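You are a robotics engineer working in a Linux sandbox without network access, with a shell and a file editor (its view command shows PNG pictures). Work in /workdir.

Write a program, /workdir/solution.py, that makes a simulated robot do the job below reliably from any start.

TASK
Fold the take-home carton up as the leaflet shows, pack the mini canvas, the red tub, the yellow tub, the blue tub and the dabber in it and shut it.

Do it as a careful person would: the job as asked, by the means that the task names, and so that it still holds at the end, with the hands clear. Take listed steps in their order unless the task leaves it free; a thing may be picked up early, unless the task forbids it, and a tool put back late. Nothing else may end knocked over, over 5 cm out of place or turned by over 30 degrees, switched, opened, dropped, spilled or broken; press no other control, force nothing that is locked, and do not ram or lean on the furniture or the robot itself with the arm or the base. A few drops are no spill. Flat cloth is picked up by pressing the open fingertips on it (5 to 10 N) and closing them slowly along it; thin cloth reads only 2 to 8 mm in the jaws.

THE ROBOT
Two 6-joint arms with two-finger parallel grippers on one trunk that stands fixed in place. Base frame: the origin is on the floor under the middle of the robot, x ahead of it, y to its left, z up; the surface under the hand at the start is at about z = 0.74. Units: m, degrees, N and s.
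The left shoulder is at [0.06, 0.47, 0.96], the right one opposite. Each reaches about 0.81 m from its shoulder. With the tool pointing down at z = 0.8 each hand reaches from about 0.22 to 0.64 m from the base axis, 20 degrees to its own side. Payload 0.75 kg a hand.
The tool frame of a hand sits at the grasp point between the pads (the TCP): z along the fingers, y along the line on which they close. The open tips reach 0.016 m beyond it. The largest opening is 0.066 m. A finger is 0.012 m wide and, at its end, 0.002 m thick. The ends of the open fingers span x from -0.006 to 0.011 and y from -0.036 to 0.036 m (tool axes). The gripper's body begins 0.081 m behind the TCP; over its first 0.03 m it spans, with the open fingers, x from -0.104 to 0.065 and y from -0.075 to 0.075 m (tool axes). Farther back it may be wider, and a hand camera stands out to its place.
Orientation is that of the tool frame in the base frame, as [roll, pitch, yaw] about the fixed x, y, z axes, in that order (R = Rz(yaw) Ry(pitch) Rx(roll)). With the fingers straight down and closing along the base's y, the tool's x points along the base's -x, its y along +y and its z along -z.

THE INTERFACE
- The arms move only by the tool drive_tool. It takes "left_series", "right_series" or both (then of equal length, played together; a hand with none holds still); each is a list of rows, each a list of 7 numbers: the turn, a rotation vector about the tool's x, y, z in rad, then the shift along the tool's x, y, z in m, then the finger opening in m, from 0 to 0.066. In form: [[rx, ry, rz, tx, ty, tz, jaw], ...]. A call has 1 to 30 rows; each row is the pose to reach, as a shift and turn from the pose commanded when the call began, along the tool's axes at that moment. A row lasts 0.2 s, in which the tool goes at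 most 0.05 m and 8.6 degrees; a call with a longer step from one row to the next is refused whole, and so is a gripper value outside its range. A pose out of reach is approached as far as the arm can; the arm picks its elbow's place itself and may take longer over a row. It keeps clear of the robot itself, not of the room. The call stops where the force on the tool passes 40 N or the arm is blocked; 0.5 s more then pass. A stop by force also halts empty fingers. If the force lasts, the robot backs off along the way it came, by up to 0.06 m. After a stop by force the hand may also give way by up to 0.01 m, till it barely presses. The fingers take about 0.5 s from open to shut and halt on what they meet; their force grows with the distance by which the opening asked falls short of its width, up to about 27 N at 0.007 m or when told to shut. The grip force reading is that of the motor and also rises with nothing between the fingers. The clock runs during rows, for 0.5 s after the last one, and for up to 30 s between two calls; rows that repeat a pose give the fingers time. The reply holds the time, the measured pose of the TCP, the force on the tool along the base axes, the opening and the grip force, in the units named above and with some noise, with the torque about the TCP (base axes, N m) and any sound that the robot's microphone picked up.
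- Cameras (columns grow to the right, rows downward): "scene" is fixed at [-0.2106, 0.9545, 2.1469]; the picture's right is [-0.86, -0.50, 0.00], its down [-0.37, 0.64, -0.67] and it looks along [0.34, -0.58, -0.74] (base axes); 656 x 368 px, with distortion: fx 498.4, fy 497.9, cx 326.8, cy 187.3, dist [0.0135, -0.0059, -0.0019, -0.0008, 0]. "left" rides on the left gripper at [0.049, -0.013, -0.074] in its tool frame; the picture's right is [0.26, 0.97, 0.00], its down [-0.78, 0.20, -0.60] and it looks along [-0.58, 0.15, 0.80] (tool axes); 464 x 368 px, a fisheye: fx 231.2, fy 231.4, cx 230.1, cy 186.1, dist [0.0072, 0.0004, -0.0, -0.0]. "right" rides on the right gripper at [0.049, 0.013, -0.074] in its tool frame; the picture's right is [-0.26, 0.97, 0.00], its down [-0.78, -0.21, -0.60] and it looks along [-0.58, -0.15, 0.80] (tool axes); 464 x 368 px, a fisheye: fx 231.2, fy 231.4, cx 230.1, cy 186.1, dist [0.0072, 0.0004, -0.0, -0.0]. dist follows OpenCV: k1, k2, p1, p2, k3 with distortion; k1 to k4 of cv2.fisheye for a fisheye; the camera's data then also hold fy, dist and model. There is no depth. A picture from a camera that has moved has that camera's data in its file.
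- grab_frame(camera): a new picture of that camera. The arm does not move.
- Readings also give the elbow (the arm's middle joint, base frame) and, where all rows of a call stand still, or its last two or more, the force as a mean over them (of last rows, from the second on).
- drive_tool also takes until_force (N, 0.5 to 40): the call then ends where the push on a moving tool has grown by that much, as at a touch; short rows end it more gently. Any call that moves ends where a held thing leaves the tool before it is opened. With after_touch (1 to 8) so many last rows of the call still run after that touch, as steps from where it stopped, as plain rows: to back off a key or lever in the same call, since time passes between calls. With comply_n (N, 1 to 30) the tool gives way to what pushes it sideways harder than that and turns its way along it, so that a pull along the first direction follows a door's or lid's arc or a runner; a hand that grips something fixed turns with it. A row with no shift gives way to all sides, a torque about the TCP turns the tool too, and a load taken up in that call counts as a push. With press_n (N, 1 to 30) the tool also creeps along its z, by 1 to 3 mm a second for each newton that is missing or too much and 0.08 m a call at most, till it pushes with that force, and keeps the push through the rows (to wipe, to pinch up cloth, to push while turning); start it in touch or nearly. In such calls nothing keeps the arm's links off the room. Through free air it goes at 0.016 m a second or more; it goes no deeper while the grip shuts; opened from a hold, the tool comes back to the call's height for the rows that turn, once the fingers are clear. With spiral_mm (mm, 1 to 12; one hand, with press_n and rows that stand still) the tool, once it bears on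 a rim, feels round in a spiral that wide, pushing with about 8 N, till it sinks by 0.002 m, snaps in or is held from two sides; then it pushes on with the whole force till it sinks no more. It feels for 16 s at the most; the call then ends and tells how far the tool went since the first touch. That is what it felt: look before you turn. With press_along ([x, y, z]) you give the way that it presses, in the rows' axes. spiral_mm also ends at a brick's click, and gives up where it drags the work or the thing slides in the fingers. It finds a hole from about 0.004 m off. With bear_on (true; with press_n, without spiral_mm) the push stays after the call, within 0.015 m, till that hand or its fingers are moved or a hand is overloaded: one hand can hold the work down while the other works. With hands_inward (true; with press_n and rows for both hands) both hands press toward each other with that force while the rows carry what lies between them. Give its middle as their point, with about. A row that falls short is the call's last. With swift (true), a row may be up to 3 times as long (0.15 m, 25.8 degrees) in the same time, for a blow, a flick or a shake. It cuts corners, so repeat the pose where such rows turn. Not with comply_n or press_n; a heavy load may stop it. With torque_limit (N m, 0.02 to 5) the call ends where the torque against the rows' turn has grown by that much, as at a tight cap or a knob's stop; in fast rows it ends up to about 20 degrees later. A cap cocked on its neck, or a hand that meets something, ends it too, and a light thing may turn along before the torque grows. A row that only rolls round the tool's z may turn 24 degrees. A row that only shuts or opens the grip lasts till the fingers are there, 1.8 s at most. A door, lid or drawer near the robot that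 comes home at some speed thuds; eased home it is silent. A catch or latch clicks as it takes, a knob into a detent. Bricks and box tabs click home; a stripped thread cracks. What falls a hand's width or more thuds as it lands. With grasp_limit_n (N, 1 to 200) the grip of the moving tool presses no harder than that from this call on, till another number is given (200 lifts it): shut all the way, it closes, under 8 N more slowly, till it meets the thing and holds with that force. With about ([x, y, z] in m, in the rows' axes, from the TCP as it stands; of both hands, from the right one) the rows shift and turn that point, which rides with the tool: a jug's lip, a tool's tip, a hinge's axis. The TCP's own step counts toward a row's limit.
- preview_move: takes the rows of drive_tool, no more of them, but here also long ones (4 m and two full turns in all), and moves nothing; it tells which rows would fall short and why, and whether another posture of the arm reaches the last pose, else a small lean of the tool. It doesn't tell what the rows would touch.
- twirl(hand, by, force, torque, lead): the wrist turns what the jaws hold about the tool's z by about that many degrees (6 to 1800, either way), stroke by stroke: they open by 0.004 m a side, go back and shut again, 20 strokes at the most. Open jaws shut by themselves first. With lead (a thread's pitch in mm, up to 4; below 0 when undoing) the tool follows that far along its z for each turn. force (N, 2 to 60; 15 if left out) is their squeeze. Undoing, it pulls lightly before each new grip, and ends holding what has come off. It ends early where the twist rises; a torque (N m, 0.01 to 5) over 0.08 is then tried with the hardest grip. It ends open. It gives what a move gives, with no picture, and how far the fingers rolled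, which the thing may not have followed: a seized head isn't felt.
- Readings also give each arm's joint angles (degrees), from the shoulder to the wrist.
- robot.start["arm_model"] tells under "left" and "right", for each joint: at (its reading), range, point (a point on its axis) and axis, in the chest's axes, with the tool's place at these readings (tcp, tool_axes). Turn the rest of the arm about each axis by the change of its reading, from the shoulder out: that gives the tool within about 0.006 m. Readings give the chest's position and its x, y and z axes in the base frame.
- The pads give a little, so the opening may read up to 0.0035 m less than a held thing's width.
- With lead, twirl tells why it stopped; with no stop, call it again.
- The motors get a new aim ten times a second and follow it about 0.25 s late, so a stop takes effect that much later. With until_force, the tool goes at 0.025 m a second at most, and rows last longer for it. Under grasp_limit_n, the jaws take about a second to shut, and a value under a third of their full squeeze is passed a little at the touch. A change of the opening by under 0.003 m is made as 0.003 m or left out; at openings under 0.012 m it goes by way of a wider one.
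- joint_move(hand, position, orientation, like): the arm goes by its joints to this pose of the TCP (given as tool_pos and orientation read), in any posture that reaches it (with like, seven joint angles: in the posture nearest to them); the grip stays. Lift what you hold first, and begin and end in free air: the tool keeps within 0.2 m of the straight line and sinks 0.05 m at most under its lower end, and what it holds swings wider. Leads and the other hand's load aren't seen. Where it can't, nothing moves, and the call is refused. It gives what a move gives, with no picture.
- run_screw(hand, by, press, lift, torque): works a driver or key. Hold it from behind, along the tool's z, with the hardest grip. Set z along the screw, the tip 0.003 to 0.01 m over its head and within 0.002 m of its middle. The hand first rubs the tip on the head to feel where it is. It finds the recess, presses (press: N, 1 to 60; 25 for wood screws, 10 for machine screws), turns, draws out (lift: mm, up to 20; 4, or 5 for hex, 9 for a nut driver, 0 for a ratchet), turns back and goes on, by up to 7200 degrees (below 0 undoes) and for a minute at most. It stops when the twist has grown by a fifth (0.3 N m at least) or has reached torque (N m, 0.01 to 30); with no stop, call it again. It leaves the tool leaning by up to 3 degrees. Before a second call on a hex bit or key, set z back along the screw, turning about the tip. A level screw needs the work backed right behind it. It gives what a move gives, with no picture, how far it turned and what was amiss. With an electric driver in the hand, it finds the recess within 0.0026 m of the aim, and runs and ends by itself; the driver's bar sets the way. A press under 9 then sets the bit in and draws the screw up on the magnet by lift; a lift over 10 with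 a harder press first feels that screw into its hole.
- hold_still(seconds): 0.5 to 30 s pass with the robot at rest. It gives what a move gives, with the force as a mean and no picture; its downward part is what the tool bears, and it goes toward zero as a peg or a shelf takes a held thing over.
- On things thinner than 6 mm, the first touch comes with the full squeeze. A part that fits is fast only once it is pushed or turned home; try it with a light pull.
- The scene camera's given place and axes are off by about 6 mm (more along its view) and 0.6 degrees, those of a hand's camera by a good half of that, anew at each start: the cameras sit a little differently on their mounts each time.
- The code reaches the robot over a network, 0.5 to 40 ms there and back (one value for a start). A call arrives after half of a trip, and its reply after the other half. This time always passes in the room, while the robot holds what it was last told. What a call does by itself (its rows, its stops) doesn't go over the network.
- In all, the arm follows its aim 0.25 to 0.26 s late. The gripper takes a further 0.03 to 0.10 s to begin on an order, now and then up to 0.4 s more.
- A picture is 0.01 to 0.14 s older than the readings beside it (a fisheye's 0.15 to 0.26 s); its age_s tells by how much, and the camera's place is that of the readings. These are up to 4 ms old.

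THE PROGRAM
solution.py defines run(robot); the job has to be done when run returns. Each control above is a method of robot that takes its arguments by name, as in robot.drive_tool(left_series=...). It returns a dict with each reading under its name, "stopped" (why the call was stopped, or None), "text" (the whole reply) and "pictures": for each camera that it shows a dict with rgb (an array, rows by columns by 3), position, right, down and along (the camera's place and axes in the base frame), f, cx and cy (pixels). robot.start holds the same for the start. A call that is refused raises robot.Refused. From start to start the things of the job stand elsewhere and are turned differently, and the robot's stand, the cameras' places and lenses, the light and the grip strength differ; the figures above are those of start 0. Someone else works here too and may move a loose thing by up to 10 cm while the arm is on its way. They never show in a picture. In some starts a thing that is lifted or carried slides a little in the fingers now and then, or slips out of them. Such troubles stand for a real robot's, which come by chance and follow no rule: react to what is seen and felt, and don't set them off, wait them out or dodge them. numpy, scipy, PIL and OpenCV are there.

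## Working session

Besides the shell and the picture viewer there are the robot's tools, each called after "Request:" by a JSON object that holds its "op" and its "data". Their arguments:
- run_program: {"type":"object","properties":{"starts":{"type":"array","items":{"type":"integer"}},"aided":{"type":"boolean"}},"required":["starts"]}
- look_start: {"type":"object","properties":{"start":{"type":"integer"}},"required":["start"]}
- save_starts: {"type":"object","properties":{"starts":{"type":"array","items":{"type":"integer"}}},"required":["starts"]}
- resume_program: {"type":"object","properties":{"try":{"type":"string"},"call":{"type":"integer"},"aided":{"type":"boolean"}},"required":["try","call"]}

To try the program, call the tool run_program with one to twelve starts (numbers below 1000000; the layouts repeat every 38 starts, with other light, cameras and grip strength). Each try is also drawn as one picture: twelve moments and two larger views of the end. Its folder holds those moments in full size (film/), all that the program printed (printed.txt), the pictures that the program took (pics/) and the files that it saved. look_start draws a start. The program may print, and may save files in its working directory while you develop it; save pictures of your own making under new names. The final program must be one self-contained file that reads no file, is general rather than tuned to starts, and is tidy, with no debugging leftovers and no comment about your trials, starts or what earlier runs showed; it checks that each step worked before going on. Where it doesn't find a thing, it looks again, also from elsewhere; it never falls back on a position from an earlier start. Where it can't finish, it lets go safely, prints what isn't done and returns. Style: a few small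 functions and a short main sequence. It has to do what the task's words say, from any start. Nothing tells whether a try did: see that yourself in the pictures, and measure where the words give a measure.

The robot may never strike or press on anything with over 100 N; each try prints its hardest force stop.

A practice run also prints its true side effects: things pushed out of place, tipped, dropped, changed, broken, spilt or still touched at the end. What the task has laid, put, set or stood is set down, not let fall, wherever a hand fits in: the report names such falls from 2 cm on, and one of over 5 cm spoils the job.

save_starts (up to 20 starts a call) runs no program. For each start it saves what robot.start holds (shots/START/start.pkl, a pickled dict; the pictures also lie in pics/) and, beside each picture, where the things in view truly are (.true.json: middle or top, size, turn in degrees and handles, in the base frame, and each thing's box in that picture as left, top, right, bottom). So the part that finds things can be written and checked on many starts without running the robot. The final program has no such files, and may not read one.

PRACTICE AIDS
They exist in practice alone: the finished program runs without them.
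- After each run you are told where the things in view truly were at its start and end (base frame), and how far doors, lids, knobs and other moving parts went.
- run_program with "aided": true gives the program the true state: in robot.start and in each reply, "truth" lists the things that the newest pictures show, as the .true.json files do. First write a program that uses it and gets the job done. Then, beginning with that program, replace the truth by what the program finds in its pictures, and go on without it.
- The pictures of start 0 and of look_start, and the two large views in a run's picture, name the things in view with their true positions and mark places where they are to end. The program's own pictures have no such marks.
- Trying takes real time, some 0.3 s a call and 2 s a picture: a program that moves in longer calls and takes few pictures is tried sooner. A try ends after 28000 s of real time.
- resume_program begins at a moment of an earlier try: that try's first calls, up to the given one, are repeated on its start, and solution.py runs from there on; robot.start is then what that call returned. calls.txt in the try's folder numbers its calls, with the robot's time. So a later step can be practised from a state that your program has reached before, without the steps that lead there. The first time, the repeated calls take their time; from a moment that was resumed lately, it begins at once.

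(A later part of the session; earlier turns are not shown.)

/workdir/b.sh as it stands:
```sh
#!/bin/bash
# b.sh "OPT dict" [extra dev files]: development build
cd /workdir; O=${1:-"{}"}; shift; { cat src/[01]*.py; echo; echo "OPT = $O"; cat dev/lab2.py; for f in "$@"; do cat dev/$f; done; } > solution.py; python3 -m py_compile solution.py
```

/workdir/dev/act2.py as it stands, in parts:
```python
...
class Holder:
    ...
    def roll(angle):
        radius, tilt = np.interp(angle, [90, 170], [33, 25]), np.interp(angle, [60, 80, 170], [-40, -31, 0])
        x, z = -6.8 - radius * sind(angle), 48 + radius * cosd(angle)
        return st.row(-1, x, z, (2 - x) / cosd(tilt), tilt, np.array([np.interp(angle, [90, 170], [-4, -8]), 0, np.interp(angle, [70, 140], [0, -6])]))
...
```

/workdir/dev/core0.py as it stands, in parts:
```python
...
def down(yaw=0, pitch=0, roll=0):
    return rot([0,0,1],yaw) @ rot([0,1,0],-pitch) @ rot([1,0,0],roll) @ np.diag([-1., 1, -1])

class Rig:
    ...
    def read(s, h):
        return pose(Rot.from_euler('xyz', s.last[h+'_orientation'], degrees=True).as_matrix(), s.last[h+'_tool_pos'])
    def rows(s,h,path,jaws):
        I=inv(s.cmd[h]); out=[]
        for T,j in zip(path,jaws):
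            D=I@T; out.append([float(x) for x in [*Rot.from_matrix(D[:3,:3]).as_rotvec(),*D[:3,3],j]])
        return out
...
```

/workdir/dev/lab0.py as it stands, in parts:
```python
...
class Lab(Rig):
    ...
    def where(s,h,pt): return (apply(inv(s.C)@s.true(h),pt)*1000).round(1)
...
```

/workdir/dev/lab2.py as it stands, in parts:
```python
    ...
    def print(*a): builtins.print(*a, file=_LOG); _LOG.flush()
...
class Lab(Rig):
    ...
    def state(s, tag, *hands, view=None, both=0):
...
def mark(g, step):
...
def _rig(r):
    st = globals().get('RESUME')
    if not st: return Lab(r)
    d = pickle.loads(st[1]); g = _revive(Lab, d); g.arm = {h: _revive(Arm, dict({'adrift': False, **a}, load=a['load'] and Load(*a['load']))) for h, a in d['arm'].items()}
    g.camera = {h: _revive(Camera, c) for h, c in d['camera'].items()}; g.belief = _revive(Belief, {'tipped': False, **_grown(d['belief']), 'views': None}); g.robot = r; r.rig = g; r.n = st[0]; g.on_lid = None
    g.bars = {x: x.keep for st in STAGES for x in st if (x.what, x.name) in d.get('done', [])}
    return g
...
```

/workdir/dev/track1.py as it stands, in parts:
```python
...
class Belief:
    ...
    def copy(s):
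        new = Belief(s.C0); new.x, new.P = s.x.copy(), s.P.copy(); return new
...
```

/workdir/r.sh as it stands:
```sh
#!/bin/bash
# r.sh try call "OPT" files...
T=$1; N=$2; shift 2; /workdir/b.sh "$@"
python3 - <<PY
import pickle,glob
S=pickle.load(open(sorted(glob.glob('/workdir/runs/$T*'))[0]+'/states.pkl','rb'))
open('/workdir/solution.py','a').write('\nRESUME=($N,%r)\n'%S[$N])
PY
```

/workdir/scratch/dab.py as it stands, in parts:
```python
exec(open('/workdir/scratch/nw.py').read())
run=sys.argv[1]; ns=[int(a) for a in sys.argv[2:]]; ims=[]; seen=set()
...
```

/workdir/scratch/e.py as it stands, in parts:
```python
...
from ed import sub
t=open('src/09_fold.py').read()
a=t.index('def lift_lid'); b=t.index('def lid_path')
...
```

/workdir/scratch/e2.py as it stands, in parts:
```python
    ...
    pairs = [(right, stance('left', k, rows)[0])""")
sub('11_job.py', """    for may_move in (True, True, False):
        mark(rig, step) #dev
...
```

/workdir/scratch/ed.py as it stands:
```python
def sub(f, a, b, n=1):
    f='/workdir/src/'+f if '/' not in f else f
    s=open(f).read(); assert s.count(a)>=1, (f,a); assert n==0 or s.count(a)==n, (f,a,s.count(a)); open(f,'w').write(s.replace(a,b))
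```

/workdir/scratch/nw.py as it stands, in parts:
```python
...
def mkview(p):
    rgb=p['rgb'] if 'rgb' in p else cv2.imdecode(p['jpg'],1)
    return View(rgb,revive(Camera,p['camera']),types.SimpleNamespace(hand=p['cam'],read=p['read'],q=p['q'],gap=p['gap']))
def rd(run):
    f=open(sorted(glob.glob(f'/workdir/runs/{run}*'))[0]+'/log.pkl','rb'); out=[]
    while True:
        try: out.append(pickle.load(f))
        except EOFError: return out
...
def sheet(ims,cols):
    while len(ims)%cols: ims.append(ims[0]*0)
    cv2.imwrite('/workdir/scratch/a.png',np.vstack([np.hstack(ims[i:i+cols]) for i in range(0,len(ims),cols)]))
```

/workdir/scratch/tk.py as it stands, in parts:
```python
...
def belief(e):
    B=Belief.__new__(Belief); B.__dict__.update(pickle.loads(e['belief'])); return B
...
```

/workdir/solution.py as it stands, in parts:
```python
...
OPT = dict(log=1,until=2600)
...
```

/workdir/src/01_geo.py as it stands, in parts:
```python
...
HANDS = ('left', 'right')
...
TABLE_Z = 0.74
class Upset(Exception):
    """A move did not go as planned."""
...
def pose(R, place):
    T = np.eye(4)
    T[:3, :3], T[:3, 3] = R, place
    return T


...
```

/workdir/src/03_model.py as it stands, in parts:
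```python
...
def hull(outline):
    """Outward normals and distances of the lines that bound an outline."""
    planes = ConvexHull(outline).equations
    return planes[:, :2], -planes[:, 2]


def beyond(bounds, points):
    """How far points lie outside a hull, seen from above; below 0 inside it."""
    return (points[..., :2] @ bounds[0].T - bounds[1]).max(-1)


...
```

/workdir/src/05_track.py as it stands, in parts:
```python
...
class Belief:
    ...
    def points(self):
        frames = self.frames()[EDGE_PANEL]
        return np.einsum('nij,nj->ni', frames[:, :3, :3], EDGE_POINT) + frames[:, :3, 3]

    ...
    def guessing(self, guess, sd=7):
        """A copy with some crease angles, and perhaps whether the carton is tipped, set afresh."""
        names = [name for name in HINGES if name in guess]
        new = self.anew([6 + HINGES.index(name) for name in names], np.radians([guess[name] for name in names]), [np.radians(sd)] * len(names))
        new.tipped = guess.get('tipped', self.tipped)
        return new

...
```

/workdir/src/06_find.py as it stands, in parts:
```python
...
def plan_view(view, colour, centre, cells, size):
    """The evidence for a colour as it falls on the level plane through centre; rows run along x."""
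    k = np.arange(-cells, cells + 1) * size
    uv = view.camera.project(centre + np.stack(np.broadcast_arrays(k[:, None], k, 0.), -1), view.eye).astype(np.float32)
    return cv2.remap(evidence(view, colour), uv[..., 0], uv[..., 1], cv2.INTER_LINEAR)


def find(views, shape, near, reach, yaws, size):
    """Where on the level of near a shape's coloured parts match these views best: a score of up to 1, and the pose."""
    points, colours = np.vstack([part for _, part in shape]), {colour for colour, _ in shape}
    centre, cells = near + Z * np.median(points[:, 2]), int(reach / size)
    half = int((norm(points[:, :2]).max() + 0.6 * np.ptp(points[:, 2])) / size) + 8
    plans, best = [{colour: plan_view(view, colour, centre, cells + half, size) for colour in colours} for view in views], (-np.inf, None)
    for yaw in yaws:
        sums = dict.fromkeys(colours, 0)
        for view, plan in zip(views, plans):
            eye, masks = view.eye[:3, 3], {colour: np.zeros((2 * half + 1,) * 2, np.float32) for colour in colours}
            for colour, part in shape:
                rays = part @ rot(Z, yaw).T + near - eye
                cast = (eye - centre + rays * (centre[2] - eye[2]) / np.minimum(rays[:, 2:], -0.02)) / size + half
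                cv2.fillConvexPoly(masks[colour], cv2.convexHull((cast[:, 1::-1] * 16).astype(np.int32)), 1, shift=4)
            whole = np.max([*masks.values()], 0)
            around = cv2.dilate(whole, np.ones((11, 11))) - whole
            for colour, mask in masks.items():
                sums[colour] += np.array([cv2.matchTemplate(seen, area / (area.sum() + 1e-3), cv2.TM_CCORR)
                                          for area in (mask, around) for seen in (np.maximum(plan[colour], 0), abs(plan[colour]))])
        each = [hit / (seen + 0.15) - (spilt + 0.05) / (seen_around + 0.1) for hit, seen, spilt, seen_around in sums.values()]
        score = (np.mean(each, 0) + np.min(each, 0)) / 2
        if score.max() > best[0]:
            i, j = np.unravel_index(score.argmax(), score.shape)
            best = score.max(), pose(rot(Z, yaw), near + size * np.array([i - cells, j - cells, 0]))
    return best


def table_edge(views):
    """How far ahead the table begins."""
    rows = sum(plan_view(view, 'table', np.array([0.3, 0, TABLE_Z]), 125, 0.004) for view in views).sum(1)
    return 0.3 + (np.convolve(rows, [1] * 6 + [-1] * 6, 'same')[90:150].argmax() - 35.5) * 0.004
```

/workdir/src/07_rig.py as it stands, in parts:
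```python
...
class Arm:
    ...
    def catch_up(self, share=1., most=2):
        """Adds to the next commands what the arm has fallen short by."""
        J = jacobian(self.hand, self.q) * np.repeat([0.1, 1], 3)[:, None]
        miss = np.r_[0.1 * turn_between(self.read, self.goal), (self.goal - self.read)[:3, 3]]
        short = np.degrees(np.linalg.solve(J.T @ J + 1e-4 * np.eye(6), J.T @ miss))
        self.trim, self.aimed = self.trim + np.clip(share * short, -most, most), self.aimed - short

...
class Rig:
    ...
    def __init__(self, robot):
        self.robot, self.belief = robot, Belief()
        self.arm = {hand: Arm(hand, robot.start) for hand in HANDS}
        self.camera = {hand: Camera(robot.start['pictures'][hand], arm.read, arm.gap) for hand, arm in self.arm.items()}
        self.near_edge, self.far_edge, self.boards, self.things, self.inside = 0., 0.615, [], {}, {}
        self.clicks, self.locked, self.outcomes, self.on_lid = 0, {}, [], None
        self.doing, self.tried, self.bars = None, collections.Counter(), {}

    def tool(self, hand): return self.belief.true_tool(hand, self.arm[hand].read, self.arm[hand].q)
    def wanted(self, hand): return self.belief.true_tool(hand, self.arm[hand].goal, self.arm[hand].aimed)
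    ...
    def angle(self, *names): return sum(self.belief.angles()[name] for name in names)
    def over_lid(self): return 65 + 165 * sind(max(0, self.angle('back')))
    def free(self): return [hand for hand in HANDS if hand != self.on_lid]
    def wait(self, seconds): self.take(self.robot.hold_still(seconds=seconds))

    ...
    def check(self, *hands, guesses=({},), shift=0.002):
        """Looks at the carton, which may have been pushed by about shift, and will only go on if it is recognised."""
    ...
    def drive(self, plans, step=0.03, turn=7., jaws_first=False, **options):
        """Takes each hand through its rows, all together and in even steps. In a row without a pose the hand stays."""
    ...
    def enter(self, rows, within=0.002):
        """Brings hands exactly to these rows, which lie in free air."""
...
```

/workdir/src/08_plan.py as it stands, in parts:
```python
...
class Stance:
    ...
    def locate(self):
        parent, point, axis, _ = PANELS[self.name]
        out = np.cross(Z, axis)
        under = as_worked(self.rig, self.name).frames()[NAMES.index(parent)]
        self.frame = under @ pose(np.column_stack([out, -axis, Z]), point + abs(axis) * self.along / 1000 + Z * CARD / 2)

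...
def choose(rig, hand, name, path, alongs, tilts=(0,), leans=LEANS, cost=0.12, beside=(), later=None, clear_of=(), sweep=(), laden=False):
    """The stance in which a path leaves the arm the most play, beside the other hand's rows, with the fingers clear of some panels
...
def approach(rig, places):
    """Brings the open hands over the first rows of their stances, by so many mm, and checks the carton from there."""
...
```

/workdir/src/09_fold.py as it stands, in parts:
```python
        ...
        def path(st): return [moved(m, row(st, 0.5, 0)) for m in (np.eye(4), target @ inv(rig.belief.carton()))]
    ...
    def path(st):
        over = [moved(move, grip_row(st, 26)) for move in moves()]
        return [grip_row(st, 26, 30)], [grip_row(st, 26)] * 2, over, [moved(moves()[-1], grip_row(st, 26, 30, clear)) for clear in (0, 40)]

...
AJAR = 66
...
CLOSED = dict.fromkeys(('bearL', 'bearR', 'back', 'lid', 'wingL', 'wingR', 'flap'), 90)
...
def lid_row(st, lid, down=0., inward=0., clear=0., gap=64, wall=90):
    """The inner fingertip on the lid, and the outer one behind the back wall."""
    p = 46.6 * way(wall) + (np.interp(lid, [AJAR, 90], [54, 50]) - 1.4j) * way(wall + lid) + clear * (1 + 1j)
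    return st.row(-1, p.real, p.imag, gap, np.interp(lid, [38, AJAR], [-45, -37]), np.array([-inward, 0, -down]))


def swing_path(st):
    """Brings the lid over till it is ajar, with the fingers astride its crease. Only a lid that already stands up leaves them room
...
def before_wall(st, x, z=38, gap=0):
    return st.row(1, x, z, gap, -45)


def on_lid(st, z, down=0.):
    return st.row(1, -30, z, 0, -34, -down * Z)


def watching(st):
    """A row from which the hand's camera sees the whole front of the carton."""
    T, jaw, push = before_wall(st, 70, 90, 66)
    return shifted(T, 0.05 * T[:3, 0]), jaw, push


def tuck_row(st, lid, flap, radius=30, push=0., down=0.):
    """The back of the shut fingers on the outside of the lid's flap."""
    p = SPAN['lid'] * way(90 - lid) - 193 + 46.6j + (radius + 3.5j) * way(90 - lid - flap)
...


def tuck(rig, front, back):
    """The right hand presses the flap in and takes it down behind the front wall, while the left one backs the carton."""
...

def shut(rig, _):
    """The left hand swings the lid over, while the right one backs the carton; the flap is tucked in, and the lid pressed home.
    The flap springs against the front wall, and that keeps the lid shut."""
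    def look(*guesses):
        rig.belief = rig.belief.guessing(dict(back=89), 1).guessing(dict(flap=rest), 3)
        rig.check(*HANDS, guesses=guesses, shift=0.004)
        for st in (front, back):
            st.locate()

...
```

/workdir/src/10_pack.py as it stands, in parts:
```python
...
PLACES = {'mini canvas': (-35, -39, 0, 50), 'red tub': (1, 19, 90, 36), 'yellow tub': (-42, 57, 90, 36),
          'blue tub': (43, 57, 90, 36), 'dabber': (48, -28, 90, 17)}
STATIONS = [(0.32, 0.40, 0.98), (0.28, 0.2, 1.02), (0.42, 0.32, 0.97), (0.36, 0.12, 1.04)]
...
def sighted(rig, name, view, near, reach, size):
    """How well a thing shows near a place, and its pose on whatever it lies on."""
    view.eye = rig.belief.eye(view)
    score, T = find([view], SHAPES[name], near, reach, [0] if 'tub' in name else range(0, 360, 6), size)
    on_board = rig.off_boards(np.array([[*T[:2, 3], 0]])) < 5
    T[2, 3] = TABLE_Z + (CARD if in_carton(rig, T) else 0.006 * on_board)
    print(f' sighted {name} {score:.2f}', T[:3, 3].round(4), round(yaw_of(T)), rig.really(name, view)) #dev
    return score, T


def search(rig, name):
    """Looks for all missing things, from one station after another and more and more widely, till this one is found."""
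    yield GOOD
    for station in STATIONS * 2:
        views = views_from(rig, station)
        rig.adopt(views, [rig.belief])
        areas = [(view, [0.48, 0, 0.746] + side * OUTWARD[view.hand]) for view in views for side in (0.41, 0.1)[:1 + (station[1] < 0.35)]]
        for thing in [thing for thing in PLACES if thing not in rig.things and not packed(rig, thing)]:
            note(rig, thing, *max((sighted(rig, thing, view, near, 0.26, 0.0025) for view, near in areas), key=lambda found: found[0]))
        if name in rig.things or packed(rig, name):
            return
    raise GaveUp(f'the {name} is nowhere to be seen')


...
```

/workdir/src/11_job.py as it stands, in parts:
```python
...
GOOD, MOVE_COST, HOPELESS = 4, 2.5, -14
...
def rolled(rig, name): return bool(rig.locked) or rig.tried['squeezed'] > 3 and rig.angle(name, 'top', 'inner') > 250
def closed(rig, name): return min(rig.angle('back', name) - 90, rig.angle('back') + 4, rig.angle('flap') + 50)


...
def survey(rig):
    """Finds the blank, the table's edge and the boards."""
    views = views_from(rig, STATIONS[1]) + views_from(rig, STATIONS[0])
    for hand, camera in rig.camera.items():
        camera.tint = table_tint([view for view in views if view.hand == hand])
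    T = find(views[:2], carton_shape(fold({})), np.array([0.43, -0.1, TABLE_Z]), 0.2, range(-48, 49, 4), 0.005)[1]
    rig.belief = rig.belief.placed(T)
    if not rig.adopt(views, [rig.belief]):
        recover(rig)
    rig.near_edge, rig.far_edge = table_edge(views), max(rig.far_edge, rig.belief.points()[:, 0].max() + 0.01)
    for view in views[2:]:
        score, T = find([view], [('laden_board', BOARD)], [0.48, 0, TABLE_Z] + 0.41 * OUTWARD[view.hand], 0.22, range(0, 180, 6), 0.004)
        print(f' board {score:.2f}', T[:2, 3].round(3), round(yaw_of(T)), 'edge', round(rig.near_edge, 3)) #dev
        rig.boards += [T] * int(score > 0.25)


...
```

View /workdir/scratch/a.png

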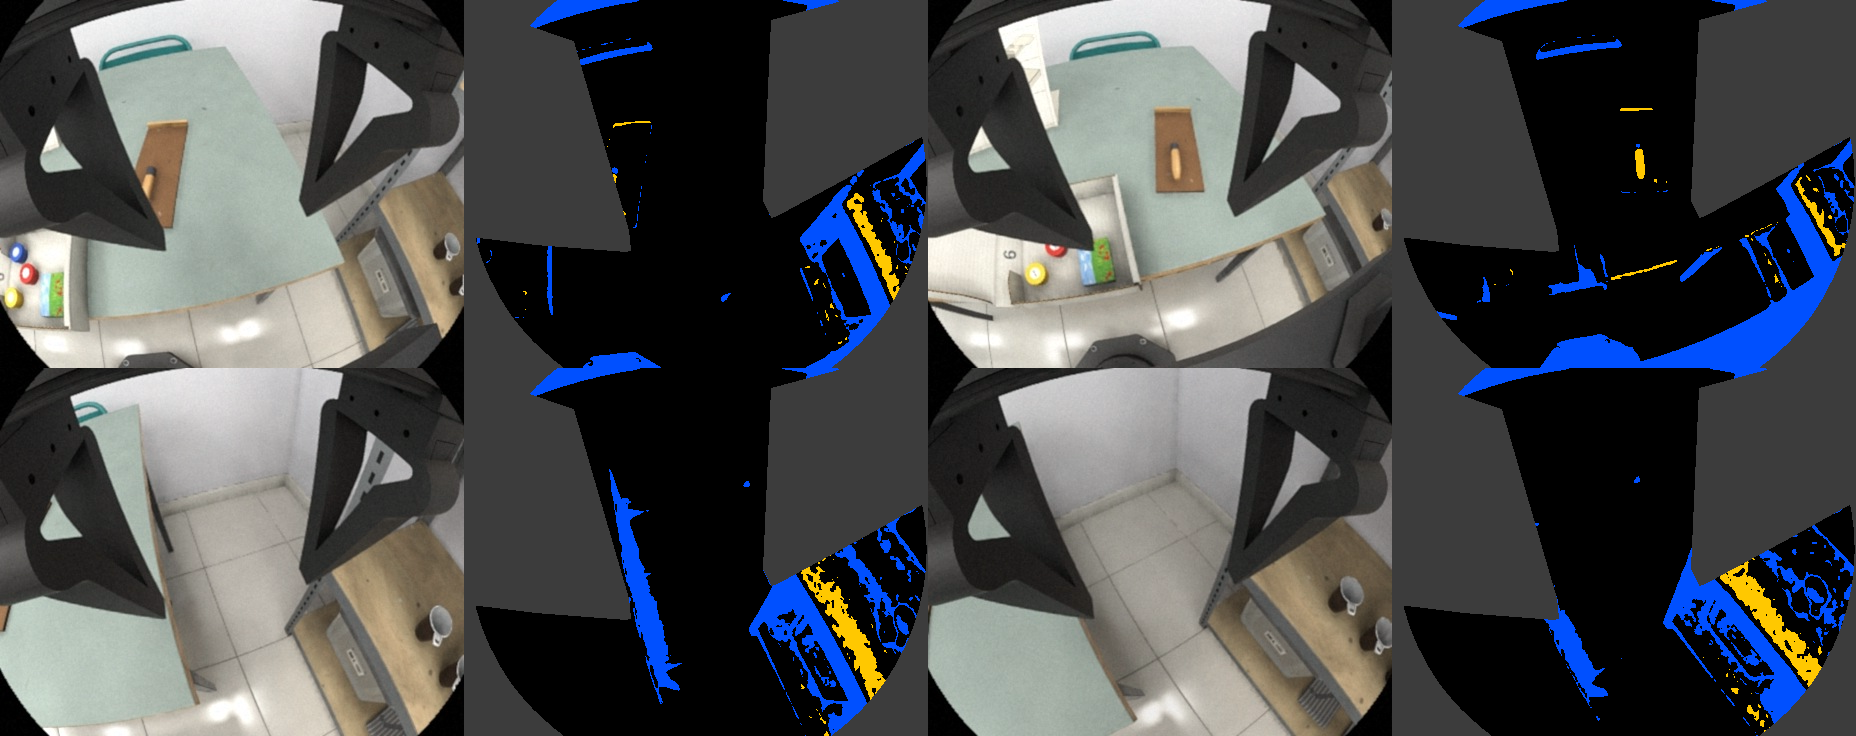

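```bash
cd /workdir; cat > scratch/tab.py <<'EOF'
exec(open('/workdir/scratch/nw.py').read())
import re
def table_top(views):
    seen = sum(plan_view(view, 'table', np.array([0.5, 0, TABLE_Z]), 150, 0.006) for view in views)
    patch = cv2.morphologyEx(np.uint8(seen > 0.5), cv2.MORPH_OPEN, np.ones((5, 5)))
    count, label, stats, _ = cv2.connectedComponentsWithStats(patch)
    big = [k for k in range(1, count) if stats[k, 4] > 0.15 * stats[1:, 4].max()]
    return seen, patch, (np.argwhere(np.isin(label, big)) - 150) * 0.006 + [0.5, 0]
ims=[]
for r in sorted(glob.glob('/workdir/runs/07[257]_start*')):
    e=rd(os.path.basename(r))[0]
    if len(e['pics'])!=4: continue
    vs=[mkview(p) for p in e['pics']]
    seen,patch,pts=table_top(vs); H=hull(pts)
    im=np.dstack([np.uint8(128+30*seen)]*3); im[patch>0]=(90,200,90)
    cv2.polylines(im,[cv2.convexHull(np.int32((pts-[.5,0])/.006+150)[:,::-1].copy())],True,(0,0,255))
    th=[t['centre'] for n,t in e['truth'].items() if n in PLACES]
    for c in th: cv2.circle(im,(int(c[1]/.006+150),int((c[0]-.5)/.006+150)),2,(255,0,0),-1)
    im=cv2.rotate(im[70:260],cv2.ROTATE_180); cv2.putText(im,r[-3:]+f' {beyond(H,np.array(th)).max():.3f}',(4,14),0,.5,(0,255,255),1); ims.append(im)
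sheet(ims,6)
EOF
python3 scratch/tab.py
for f in runs/0{63,64,72,75,77}_start*/log.txt; do awk -v r=$(basename $(dirname $f)) '/^ACT lid/{on=1;o=o" ||"} on&&/ in \|/{i=1} on&&/^ see/&&i==1{o=o" look:"; for(k=5;k<=NF;k++) if($k~/^(lid|flap|back)/) o=o" "$k; i=0} on&&/ home /{o=o" HOME"} on&&/^  ->/{for(k=1;k<=NF;k++) if($k~/^(lid|flap|back)=/) o=o" "$k} on&&/^UPSET/{o=o" UPSET"} END{print r,o}' $f; done | cut -c1-170
```

```text
063_start114  || look: flap+4 HOME back=91(88) lid=88(94) flap=92(85)
063_start115  || look: back+4 lid-4 HOME back=93(88) lid=86(94) flap=70(86)
063_start117  || look: lid-4 HOME back=91(88) lid=88(94) flap=90(85)
063_start119  || look: lid-4 HOME back=91(88) lid=88(94) flap=64(85)
063_start120  || look: back+4 HOME back=94(89) lid=85(93) flap=65(87)
063_start125  || look: lid-4 HOME back=91(88) lid=87(94) flap=92(85)
063_start59  || look: flap-6 HOME back=92(88) lid=86(94) flap=70(85)
063_start61  || look: lid-4 flap-5 HOME back=92(88) lid=87(94) flap=90(86)
063_start62  || look: HOME back=93(88) lid=85(94) flap=70(86)
063_start63  || look: flap+4 HOME back=92(88) lid=86(94) flap=69(85)
063_start64  || look: HOME back=91(88) lid=88(94) flap=90(85)
063_start66  || look: lid-4 flap-7 HOME back=94(89) lid=85(93) flap=72(87)
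064_start152  || look: flap+5 HOME back=91(88) lid=88(94) flap=68(86)
064_start153  || look: lid-4 HOME back=92(88) lid=87(94) flap=91(85)
064_start158  || look: HOME back=93(89) lid=85(94) flap=71(86)
064_start165  || look: HOME back=93(89) lid=85(93) flap=68(87)
064_start166  || look: lid-4 flap+4 HOME back=91(88) lid=88(94) flap=90(86)
064_start167  || look: HOME back=93(89) lid=85(93) flap=72(87)
064_start168  || look: flap+5 HOME back=91(88) lid=87(94) flap=90(86)
064_start169  || look: flap+4 HOME back=92(88) lid=86(94) flap=68(85)
064_start170  || look: HOME back=92(88) lid=86(94) flap=92(86)
064_start171  || look: flap-5 HOME back=88(88) lid=91(94) flap=90(85)
064_start172  || look: HOME back=91(88) lid=88(94) flap=65(85)
064_start180  || look: back+4 lid-4 HOME back=91(88) lid=87(94) flap=92(86)
072_start228  || look: lid-4 flap+5 HOME back=92(88) lid=87(94) flap=90(86)
072_start229  || look: HOME back=91(88) lid=88(94) flap=68(86)
072_start230  || look: flap-5 HOME back=93(88) lid=85(94) flap=71(86)
072_start231  || look: flap+4 HOME back=91(88) lid=88(94) flap=90(85)
072_start232  || look: flap-30 HOME back=92(89) lid=87(93) flap=60(87)
072_start233  || look: flap+4 HOME back=88(88) lid=91(94) flap=90(85)
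072_start234  || look: flap+4 HOME back=91(88) lid=88(94) flap=90(86)
072_start235 
072_start236  || look: HOME back=93(88) lid=85(94) flap=71(86)
072_start237  || look: back+4 lid-5 flap+5 HOME back=91(88) lid=87(94) flap=92(85)
072_start238  || look: back+4 lid-4 HOME back=92(88) lid=86(94) flap=70(86)
072_start239  || look: HOME back=93(88) lid=85(94) flap=71(86)
075_start240  || look: lid-4 flap-32 HOME back=91(88) lid=88(94) flap=90(86)
075_start241  || look: lid-4 flap-30 HOME back=92(88) lid=86(94) flap=69(85)
075_start242  || look: flap-6 HOME back=92(88) lid=87(94) flap=70(85)
075_start243  || look: flap-6 HOME back=92(88) lid=86(94) flap=84(85)
075_start244  || look: HOME back=88(88) lid=91(94) flap=90(86)
075_start245  || look: flap-35 HOME back=93(88) lid=86(94) flap=70(86)
075_start246  || look: lid-4 HOME back=92(88) lid=87(94) flap=90(86)
075_start247  || look: flap+5 HOME back=93(89) lid=85(93) flap=71(87)
075_start248  || look: lid-4 HOME back=92(88) lid=87(94) flap=90(86)
075_start249  || look: back+4 HOME back=92(88) lid=88(93) flap=92(86)
075_start271  || look: lid-4 HOME back=94(89) lid=85(93) flap=72(87)
075_start273  || look: flap+4 HOME back=92(88) lid=87(94) flap=93(85)
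077_start250  || look: HOME back=92(88) lid=86(94) flap=92(86)
077_start251 
077_start252  || look: lid-4 flap-4 HOME back=92(89) lid=87(93) flap=70(87)
077_start253  || look: lid-4 flap-34 HOME back=92(88) lid=86(94) flap=69(85)
077_start254  || look: HOME back=92(88) lid=86(94) flap=66(86)
077_start255  || look: flap+4 HOME back=91(88) lid=88(94) flap=90(85)
077_start256  || look: lid-4 HOME back=92(88) lid=87(94) flap=92(85)
077_start257  || look: lid-4 flap-39 back=91(87) lid=85(89) flap=69(90)
077_start258  || look: HOME back=91(88) lid=88(94) flap=69(86)
077_start259  || look: lid-4 HOME back=91(88) lid=87(94) flap=66(85)
077_start282  || look: flap+5 HOME back=92(88) lid=86(94) flap=94(85)
077_start283  || look: back+4 lid-4 flap+4 HOME back=92(88) lid=86(94) flap=92(85)
```

View /workdir/scratch/a.png

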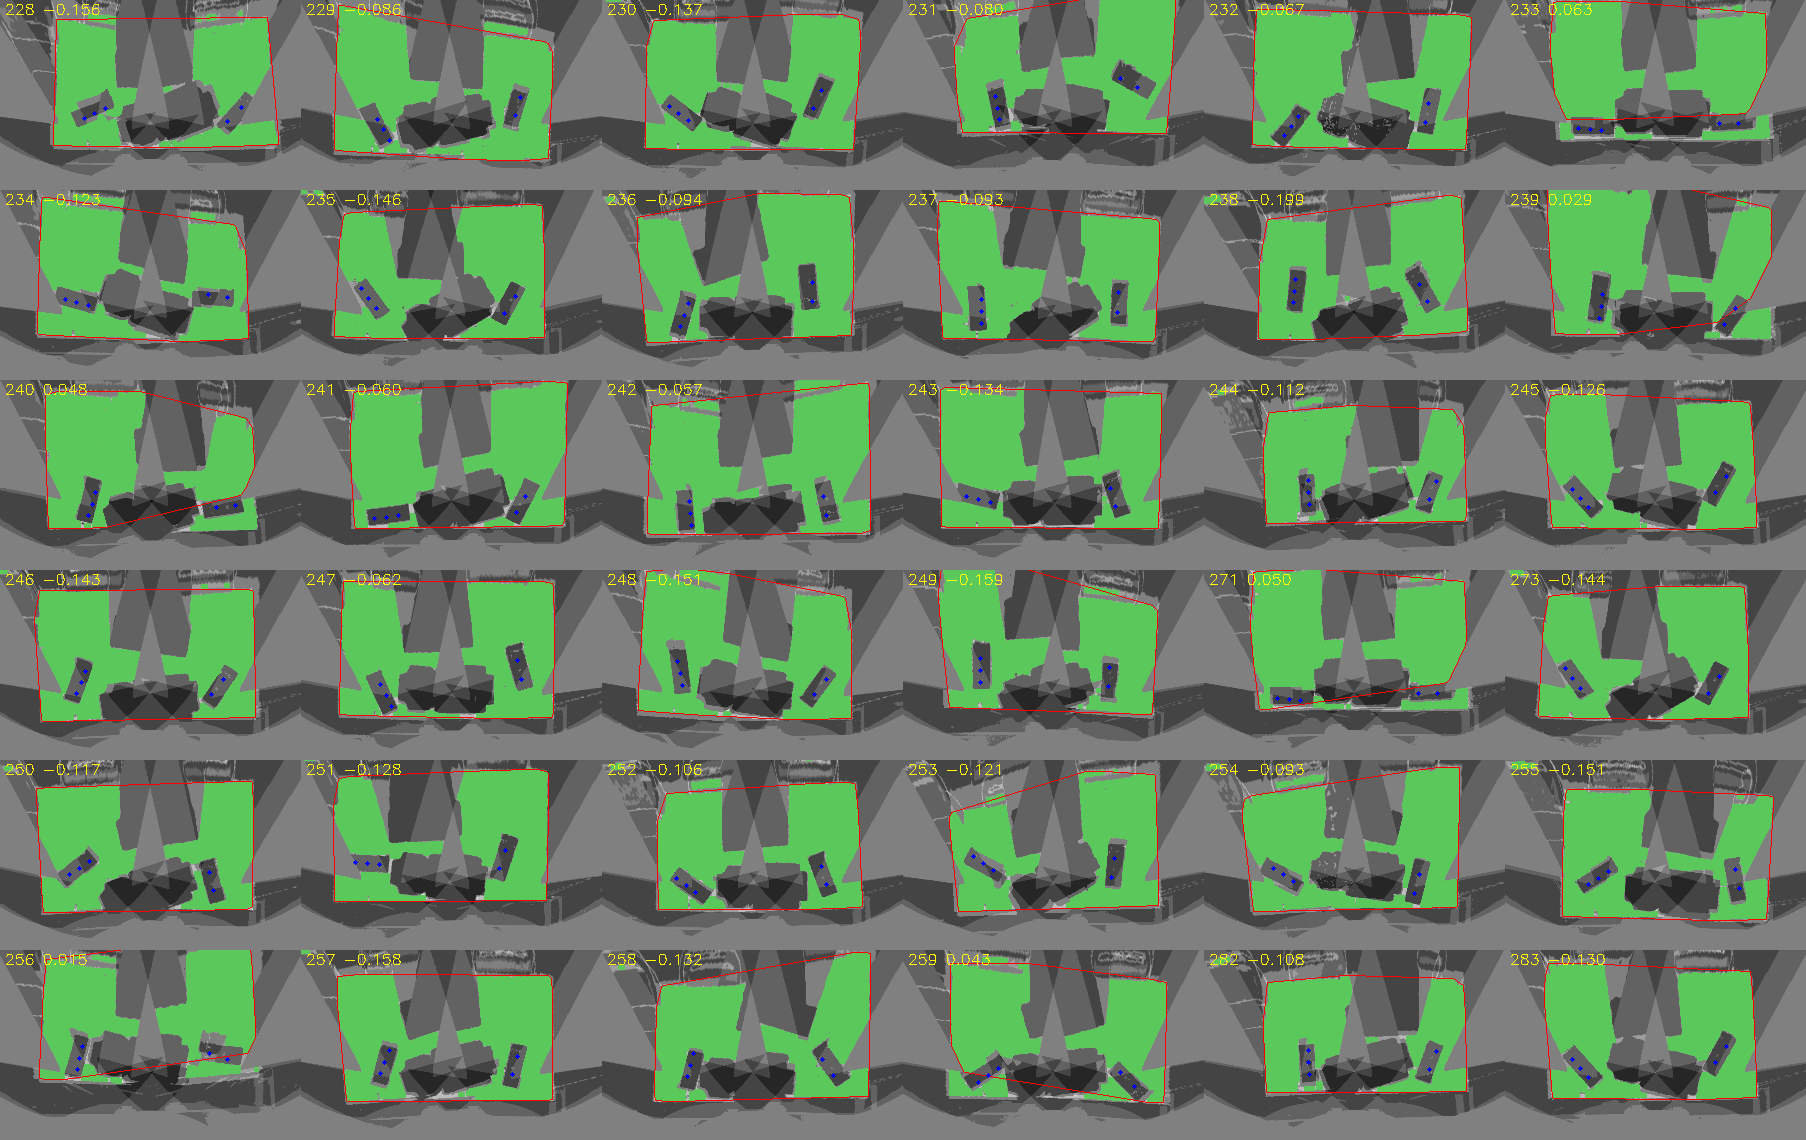

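```bash
cd /workdir; python3 - <<'EOF'
import sys; sys.path.insert(0,'scratch')
from ed import sub
sub('06_find.py', '''def find(views, shape, near, reach, yaws, size):
    """Where on the level of near a shape's coloured parts match these views best: a score of up to 1, and the pose."""
''', '''def find(views, shape, near, reach, yaws, size, possible=lambda x, y: True):
    """Where on the level of near a shape's coloured parts match these views best: a score of up to 1, and the pose."""
''')
sub('06_find.py', '''    for yaw in yaws:
        sums''', '''    shifts = np.arange(-cells, cells + 1) * size
    allowed = possible(near[0] + shifts[:, None], near[1] + shifts)
    for yaw in yaws:
        sums''')
sub('06_find.py', "score = (np.mean(each, 0) + np.min(each, 0)) / 2", "score = np.where(allowed, (np.mean(each, 0) + np.min(each, 0)) / 2, -1)")
sub('06_find.py', "near + size * np.array([i - cells, j - cells, 0]))", "near + np.array([shifts[i], shifts[j], 0]))")
sub('06_find.py', '''.argmax() - 35.5) * 0.004
''', '''.argmax() - 35.5) * 0.004


def table_width(views):
    """How far the table reaches to the right and to the left."""
    columns = (sum(plan_view(view, 'table', np.array([0.55, 0, TABLE_Z]), 90, 0.01) for view in views)[65:115] > 0.5).sum(0)
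    ends = (np.flatnonzero(columns > 10) - 90) * 0.01
    return ends.min(initial=-0.5), ends.max(initial=0.5)
''')
sub('07_rig.py', '''        self.near_edge, self.far_edge, self.boards, self.things, self.inside = 0., 0.615, [], {}, {}
''', '''        self.near_edge, self.far_edge, self.width = 0., 0.615, (0., 0.)
        self.boards, self.things, self.inside = [], {}, {}
''')
sub('07_rig.py', '''    def free(self):''', '''    def over_table(self, x, y): return (x > self.near_edge - 0.02) & (y > self.width[0]) & (y < self.width[1])
    def free(self):''')
sub('10_pack.py', "range(0, 360, 6), size)", "range(0, 360, 6), size, rig.over_table)")
sub('10_pack.py', '''till this one is found."""
    yield GOOD
    for station in STATIONS * 2:
''', '''till this one is found.
    A search that has to be repeated begins at another station."""
    yield GOOD
    rig.tried['searched'] += 1
    for station in np.roll(STATIONS * 2, 1 - rig.tried['searched'], 0):
''')
sub('11_job.py', '''    rig.near_edge, rig.far_edge = table_edge(views), max(rig.far_edge, rig.belief.points()[:, 0].max() + 0.01)
''', '''    rig.near_edge, rig.width = table_edge(views), table_width(views)
    rig.far_edge = max(rig.far_edge, rig.belief.points()[:, 0].max() + 0.01)
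''')
sub('11_job.py', "0.22, range(0, 180, 6), 0.004)", "0.22, range(0, 180, 6), 0.004, rig.over_table)")
sub('11_job.py', "def closed(rig, name): return min(rig.angle('back', name) - 90, rig.angle('back') + 4, rig.angle('flap') + 50)",
 "def closed(rig, name): return bool(rig.tried['pressed']) * min(rig.angle('back', name) - 90, rig.angle('back') + 4, rig.angle('flap') + 50)")
s=open('src/09_fold.py').read()
a=s.index('def shut(rig, _):')
s=s[:a]+'''def bring_down(rig, front, back):
    """The left hand swings the lid over, while the right one backs the carton; then the flap is tucked in. Tells whether it looks so."""
    def look(*guesses):
        rig.belief = rig.belief.guessing(dict(back=89), 1).guessing(dict(flap=rest), 3)
        rig.check(*HANDS, guesses=guesses, shift=0.004)
        for st in (front, back):
            st.locate()

    (first, *rows), rest = swing_path(back), rig.angle('flap')
    rig.enter({'right': before_wall(front, 16), 'left': first})
    front.enter(before_wall(front, 2.5))
    rig.outcomes = [dict(back=wall, lid=lid, flap=rest) for wall, lid in ((72, 70), (52, 52), (48, 35), (44, 12))]
    for k in range(0, len(rows), 3):
        rig.drive({'left': rows[k:k + 3]})
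        rig.state('swing', 'left', 'right') #dev
        if (rig.tool('left') - rig.wanted('left'))[2, 3] > 0.012:
            rig.drive({'left': [lid_row(back, 40, clear=clear) for clear in (0, 10, 40)]})
            raise Upset('the lid is blocked')
        rig.arm['left'].catch_up(0.4, 1)
    rig.drive({'right': [before_wall(front, 25)]})
    for _ in range(2):
        rig.drive({'right': [watching(front)] * 2, 'left': [lid_row(back, AJAR, down) for down in (3.5, 0.5)]})
        look(*(dict(lid=AJAR + more) for more in (-14, -7, 0, 7, 15)))
        if rig.angle('lid') > 57:
            break
        rig.arm['left'].catch_up(0.5, 1)
    mark(rig, 'ajar') #dev
    if not 48 < rig.angle('lid') < 77:
        return False
    tuck(rig, front, back)
    look(dict(lid=85, flap=92), dict(lid=77, flap=85), dict(lid=80, flap=50))
    return rig.angle('lid', 'flap') > 160 or rig.angle('back', 'lid') > 174


def press_home(rig, front, back):
    """Both hands press the lid down and give its creases time to set."""
    rig.outcomes.append(CLOSED)
    rig.drive({'left': [lid_row(back, 90, 6)], 'right': [on_lid(front, 85)]})
    rig.drive({'left': [lid_row(back, 90, 8)] * 3, 'right': [on_lid(front, *at) for at in ((58, 0), (46, 2), (44, 6))]}, 0.012)
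    rig.state('home', 'left', 'right', both=1) #dev
    rig.wait(5)
    rig.tried['pressed'] += 1
    rig.drive({'right': [on_lid(front, 47), on_lid(front, 70), watching(front)]})


def shut(rig, _):
    """Brings the lid down and presses it home. Its flap springs against the front wall, and only that keeps it down."""
    leans, tucked = (0, -8, 8, -18, 18), rig.angle('back', 'lid') > 166
    front = choose(rig, 'right', 'front', lambda st: [before_wall(st, 2), watching(st), tuck_row(st, AJAR, 50), tuck_row(st, 83, 108, push=9)], [0], leans=leans)
    back = choose(rig, 'left', 'back', lambda st: swing_path(st) + [lid_row(st, 90, 10)], [0], leans=leans, later=CLOSED)
    yield min(front.score, back.score)
    approach(rig, {front: (before_wall(front, 16), 40), back: (swing_path(back)[0], 50)})
    if tucked:
        rig.enter({'right': on_lid(front, 95), 'left': swing_path(back)[0]})
    if tucked or bring_down(rig, front, back):
        press_home(rig, front, back)
    rig.drive({'left': [lid_row(back, min(88, rig.angle('lid')), clear=clear) for clear in (3, 15, 45)]})
    rig.state('off', 'left') #dev

'''
open('src/09_fold.py','w').write(s)
sub('../dev/lab2.py'.replace('../','/workdir/'), "g.on_lid = None\n", "g.on_lid = None; g.__dict__.setdefault('width', OPT.get('width', (-.7, .7)))\n")
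EOF
cat > scratch/tab2.py <<'EOF'
exec(open('/workdir/scratch/nw.py').read())
for r in sorted(glob.glob('/workdir/runs/0[67][23457]_start*')):
    try: e=rd(os.path.basename(r))[0]
    except Exception: continue
    if len(e['pics'])!=4: continue
    vs=[mkview(p) for p in e['pics']]; w=table_width(vs); th=np.array([t['centre'] for n,t in e['truth'].items() if n in PLACES])
    print(r[-3:],f'{w[0]:.2f} {w[1]:.2f} w{w[1]-w[0]:.2f} m{min(th[:,1].min()-w[0],w[1]-th[:,1].max()):.2f}',end=' | ')
EOF
python3 scratch/tab2.py; grep '^== mark' runs/077_start257/log.txt | tail -3
```

```text
114 -0.74 0.58 w1.32 m0.18 | 115 -0.61 0.70 w1.31 m0.20 | 117 -0.68 0.57 w1.25 m0.18 | 119 -0.67 0.61 w1.28 m0.14 | 120 -0.57 0.67 w1.24 m0.11 | 125 -0.69 0.62 w1.31 m0.21 | t59 -0.61 0.65 w1.26 m0.21 | t61 -0.56 0.70 w1.26 m0.12 | t62 -0.65 0.57 w1.22 m0.11 | t63 -0.63 0.61 w1.24 m0.13 | t64 -0.62 0.65 w1.27 m0.16 | t66 -0.63 0.64 w1.27 m0.17 | 152 -0.74 0.57 w1.31 m0.17 | 153 -0.60 0.70 w1.30 m0.19 | 158 -0.57 0.67 w1.24 m0.11 | 165 -0.68 0.60 w1.28 m0.13 | 166 -0.70 0.63 w1.33 m0.25 | 167 -0.64 0.67 w1.31 m0.15 | 168 -0.67 0.54 w1.21 m0.18 | 169 -0.60 0.65 w1.25 m0.15 | 170 -0.62 0.66 w1.28 m0.18 | 171 -0.61 0.67 w1.28 m0.19 | 172 -0.59 0.68 w1.27 m0.15 | 180 -0.63 0.64 w1.27 m0.17 | 228 -0.74 0.57 w1.31 m0.17 | 229 -0.60 0.70 w1.30 m0.19 | 230 -0.63 0.64 w1.27 m0.14 | 231 -0.68 0.58 w1.26 m0.18 | 232 -0.67 0.61 w1.28 m0.18 | 233 -0.68 0.61 w1.29 m0.14 | 234 -0.57 0.67 w1.24 m0.11 | 235 -0.56 0.69 w1.25 m0.15 | 236 -0.61 0.66 w1.27 m0.23 | 237 -0.62 0.67 w1.29 m0.23 | 238 -0.67 0.57 w1.24 m0.20 | 239 -0.69 0.62 w1.31 m0.21 | 240 -0.62 0.62 w1.24 m0.11 | 241 -0.68 0.60 w1.28 m0.13 | 242 -0.70 0.63 w1.33 m0.25 | 243 -0.64 0.67 w1.31 m0.15 | 244 -0.67 0.54 w1.21 m0.18 | 245 -0.60 0.65 w1.25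 m0.15 | 246 -0.63 0.66 w1.29 m0.20 | 247 -0.61 0.67 w1.28 m0.19 | 248 -0.59 0.68 w1.27 m0.15 | 249 -0.61 0.65 w1.26 m0.21 | 271 -0.68 0.61 w1.29 m0.14 | 273 -0.56 0.69 w1.25 m0.15 | 250 -0.61 0.66 w1.27 m0.17 | 251 -0.57 0.70 w1.27 m0.12 | 252 -0.65 0.57 w1.22 m0.11 | 253 -0.63 0.61 w1.24 m0.13 | 254 -0.62 0.65 w1.27 m0.16 | 255 -0.67 0.56 w1.23 m0.15 | 256 -0.63 0.64 w1.27 m0.17 | 257 -0.61 0.66 w1.27 m0.22 | 258 -0.69 0.58 w1.27 m0.18 | 259 -0.66 0.62 w1.28 m0.16 | 282 -0.67 0.54 w1.21 m0.18 | 283 -0.60 0.64 w1.24 m0.14 | == mark 677 lid
== mark 692 ajar
== mark 705 end
```

```bash
cd /workdir; ./r.sh 077_start251 760 "dict(log=1,width=(-.57,.70))"
```

```text
(no output)
```

Request:
{"op": "resume_program", "data": {"try": "077_start251", "call": 760, "aided": true}}

```text
start 251: the program ran to its end; ended at 1190 s after 59 calls; force stops 0; side effects: none; picture: runs/078_start251/film.png
truly, at the start (base frame, m): take-home carton middle [0.453, -0.007, 0.741], turned -7.0 degrees; mini canvas middle [0.618, -0.324, 0.754], turned -107.0 degrees; take-home carton inside top [0.453, -0.006, 0.743], turned -7.0 degrees; red tub middle [0.546, 0.577, 0.756], turned 175.0 degrees; yellow tub middle [0.54, 0.505, 0.756], turned -145.0 degrees; blue tub middle [0.534, 0.434, 0.756], turned -105.0 degrees; dabber middle [0.51, -0.286, 0.754], turned -17.0 degrees; take-home carton left side middle [0.338, 0.006, 0.741], turned to 0.0 degrees (shut 90.0, open 0.0); take-home carton left front ear middle [0.324, -0.115, 0.741], turned to -0.0 degrees (shut 90.0, open 0.0); take-home carton lid flap middle [0.494, 0.337, 0.741], turned to 0.0 degrees (shut 90.0, open 0.0); take-home carton front wall middle [0.439, -0.127, 0.741], turned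 to -0.0 degrees (shut 90.0, open 0.0); take-home carton wall top middle [0.435, -0.154, 0.741], turned to -0.0 degrees (shut 90.0, open 0.0); take-home carton lid middle [0.481, 0.227, 0.741], turned to 0.0 degrees (shut 90.0, open 0.0); take-home carton left lid wing middle [0.376, 0.243, 0.741], turned to 0.0 degrees (shut 90.0, open 0.0); take-home carton inner wall middle [0.432, -0.181, 0.741], turned to 0.0 degrees (shut 90.0, open 0.0); tub board middle [0.547, 0.497, 0.749], turned 175.0 degrees
truly, at the end (base frame, m): take-home carton middle [0.378, -0.093, 0.741], turned 2.0 degrees; take-home carton inside top [0.378, -0.091, 0.743], turned 2.0 degrees; take-home carton wall top middle [0.381, -0.187, 0.79], turned to 81.2 degrees (shut 90.0, open 0.0); take-home carton left front ear middle [0.319, -0.188, 0.766], turned to 89.6 degrees (shut 90.0, open 0.0); take-home carton front wall middle [0.381, -0.19, 0.766], turned to 89.5 degrees (shut 90.0, open 0.0); take-home carton inner wall middle [0.381, -0.183, 0.767], turned to 97.9 degrees (shut 90.0, open 0.0); take-home carton lid middle [0.378, -0.087, 0.786], turned to 93.1 degrees (shut 90.0, open 0.0); take-home carton left side middle [0.287, -0.096, 0.766], turned to 89.5 degrees (shut 90.0, open 0.0); take-home carton left lid wing middle [0.293, -0.092, 0.767], turned to 94.2 degrees (shut 90.0, open 0.0); canvas board middle [0.559, -0.315, 0.749], turned -103.0 degrees; take-home carton right side middle [0.47, -0.09, 0.766], turned to 89.5 degrees (shut 90.0, open 0.0); tub board middle [0.547, 0.497, 0.749], turned 175.0 degrees; take-home carton back wall middle [0.375, 0.004, 0.766], turned to 88.9 degrees (shut 90.0, open 0.0); take-home carton left back ear middle [0.311, -0.003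, 0.766], turned to 91.8 degrees (shut 90.0, open 0.0)
truly, parts that move: take-home carton left side turns from 90 (shut) to 0 (open) degrees: 0 at the start, -0.1 to 139.3 on the way, 89.5 at the end; take-home carton left front ear turns from 90 (shut) to 0 (open) degrees: -0 at the start, -10 to 140.8 on the way, 89.6 at the end; take-home carton lid flap turns from 90 (shut) to 0 (open) degrees: 0 at the start, 0 to 121.5 on the way, 86.9 at the end; take-home carton front wall turns from 90 (shut) to 0 (open) degrees: -0 at the start, -0.1 to 93.5 on the way, 89.5 at the end; take-home carton wall top turns from 90 (shut) to 0 (open) degrees: -0 at the start, -0 to 99.8 on the way, 81.2 at the end; take-home carton lid turns from 90 (shut) to 0 (open) degrees: 0 at the start, -1.3 to 93.1 on the way, 93.1 at the end; take-home carton left lid wing turns from 90 (shut) to 0 (open) degrees: 0 at the start, -0.3 to 172 on the way, 94.2 at the end; take-home carton inner wall turns from 90 (shut) to 0 (open) degrees: 0 at the start, -1.5 to 100.8 on the way, 97.9 at the end
```

```bash
cd /workdir; cut -c1-170 runs/078_start251/log.txt | grep -v '^ #'; ./r.sh 077_start257 705 "dict(log=1)"
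```

```text
== mark 760 dabber
ACT dabber search 4
 see 763 lr 0.74 0.74x20 0.74x61 top+8 inner-9
 sighted dabber 0.14 [0.3275 0.1575 0.74  ] -48 true [0.507, -0.297, 0.754] -13.0
 sighted dabber 0.18 [ 0.5175 -0.295   0.746 ] -12 true [0.507, -0.297, 0.754] -13.0
 see 766 lr 0.86 0.87x200 0.86x329 top+8 inner-9
 sighted dabber 0.19 [0.3    0.4325 0.74  ] -102 true [0.507, -0.297, 0.754] -13.0
 sighted dabber 0.16 [0.3  0.36 0.74] 102 true [0.507, -0.297, 0.754] -13.0
 sighted dabber 0.36 [ 0.515 -0.295  0.746] -12 true [0.507, -0.297, 0.754] -13.0
 sighted dabber 0.36 [ 0.515 -0.295  0.746] -12 true [0.507, -0.297, 0.754] -13.0
  -> 766 t=1122 [ 0.383 -0.082] 1 top=89(81) inner=89(98) lid=-0(-1) flap=72(69)  tilt 0
== mark 766 dabber
ACT dabber pick 13.6
 pick dabber right lean 0 take 14.7 put 13.6
 sighted dabber 0.65 [ 0.513 -0.297  0.746] -12 true [0.507, -0.297, 0.754] -13.0
 sighted dabber 0.68 [ 0.515 -0.297  0.746] -12 true [0.507, -0.297, 0.754] -13.0
  -> 775 t=1135 [ 0.383 -0.082] 1 top=89(81) inner=89(98)  tilt 0
== mark 775 dabber
ACT dabber place 4
 see 778 lr 0.79 0.72x22 0.79x171 top+8 inner-9 flap+4 bearR+4
 sighted dabber 0.65 [ 0.431  -0.1133  0.7428] 84 true [0.428, -0.117, 0.751] 88.0
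  -> 784 t=1145 [ 0.384 -0.081] 0 top=89(81) inner=89(98)  tilt 0
DONE 3 1145
== mark 784 lid
ACT lid shut 14.2
 stances front r along 0 lean 0 tilt 0 side -1 score 14.2; back l along 0 lean 0 tilt 0 side 1 score 14.5;
 see 787 rl 0.71 0.73x212 0.71x431 top+8 inner-9 flap+4
 see 800 lr 0.76 0.71x55 0.76x208 top+8 bearL-8 bearR+4
== mark 800 ajar
 see 809 lr 0.76 0.71x57 0.76x226 top+8 flap-34
WRONG 809 {'flap': -34}
 see 817 lr 0.82 0.79x102 0.82x291 top+9 inner-8 back+4 lid-6 flap-27 bearL-6
WRONG 817 {'flap': -27}
  -> 817 t=1186 [ 0.381 -0.093] 2 top=90(81) inner=90(98) back=92(89) lid=87(93) flap=60(87) bearL=86(92)  tilt 0
DONE 4 1186
FINISHED
== mark 817 end
```

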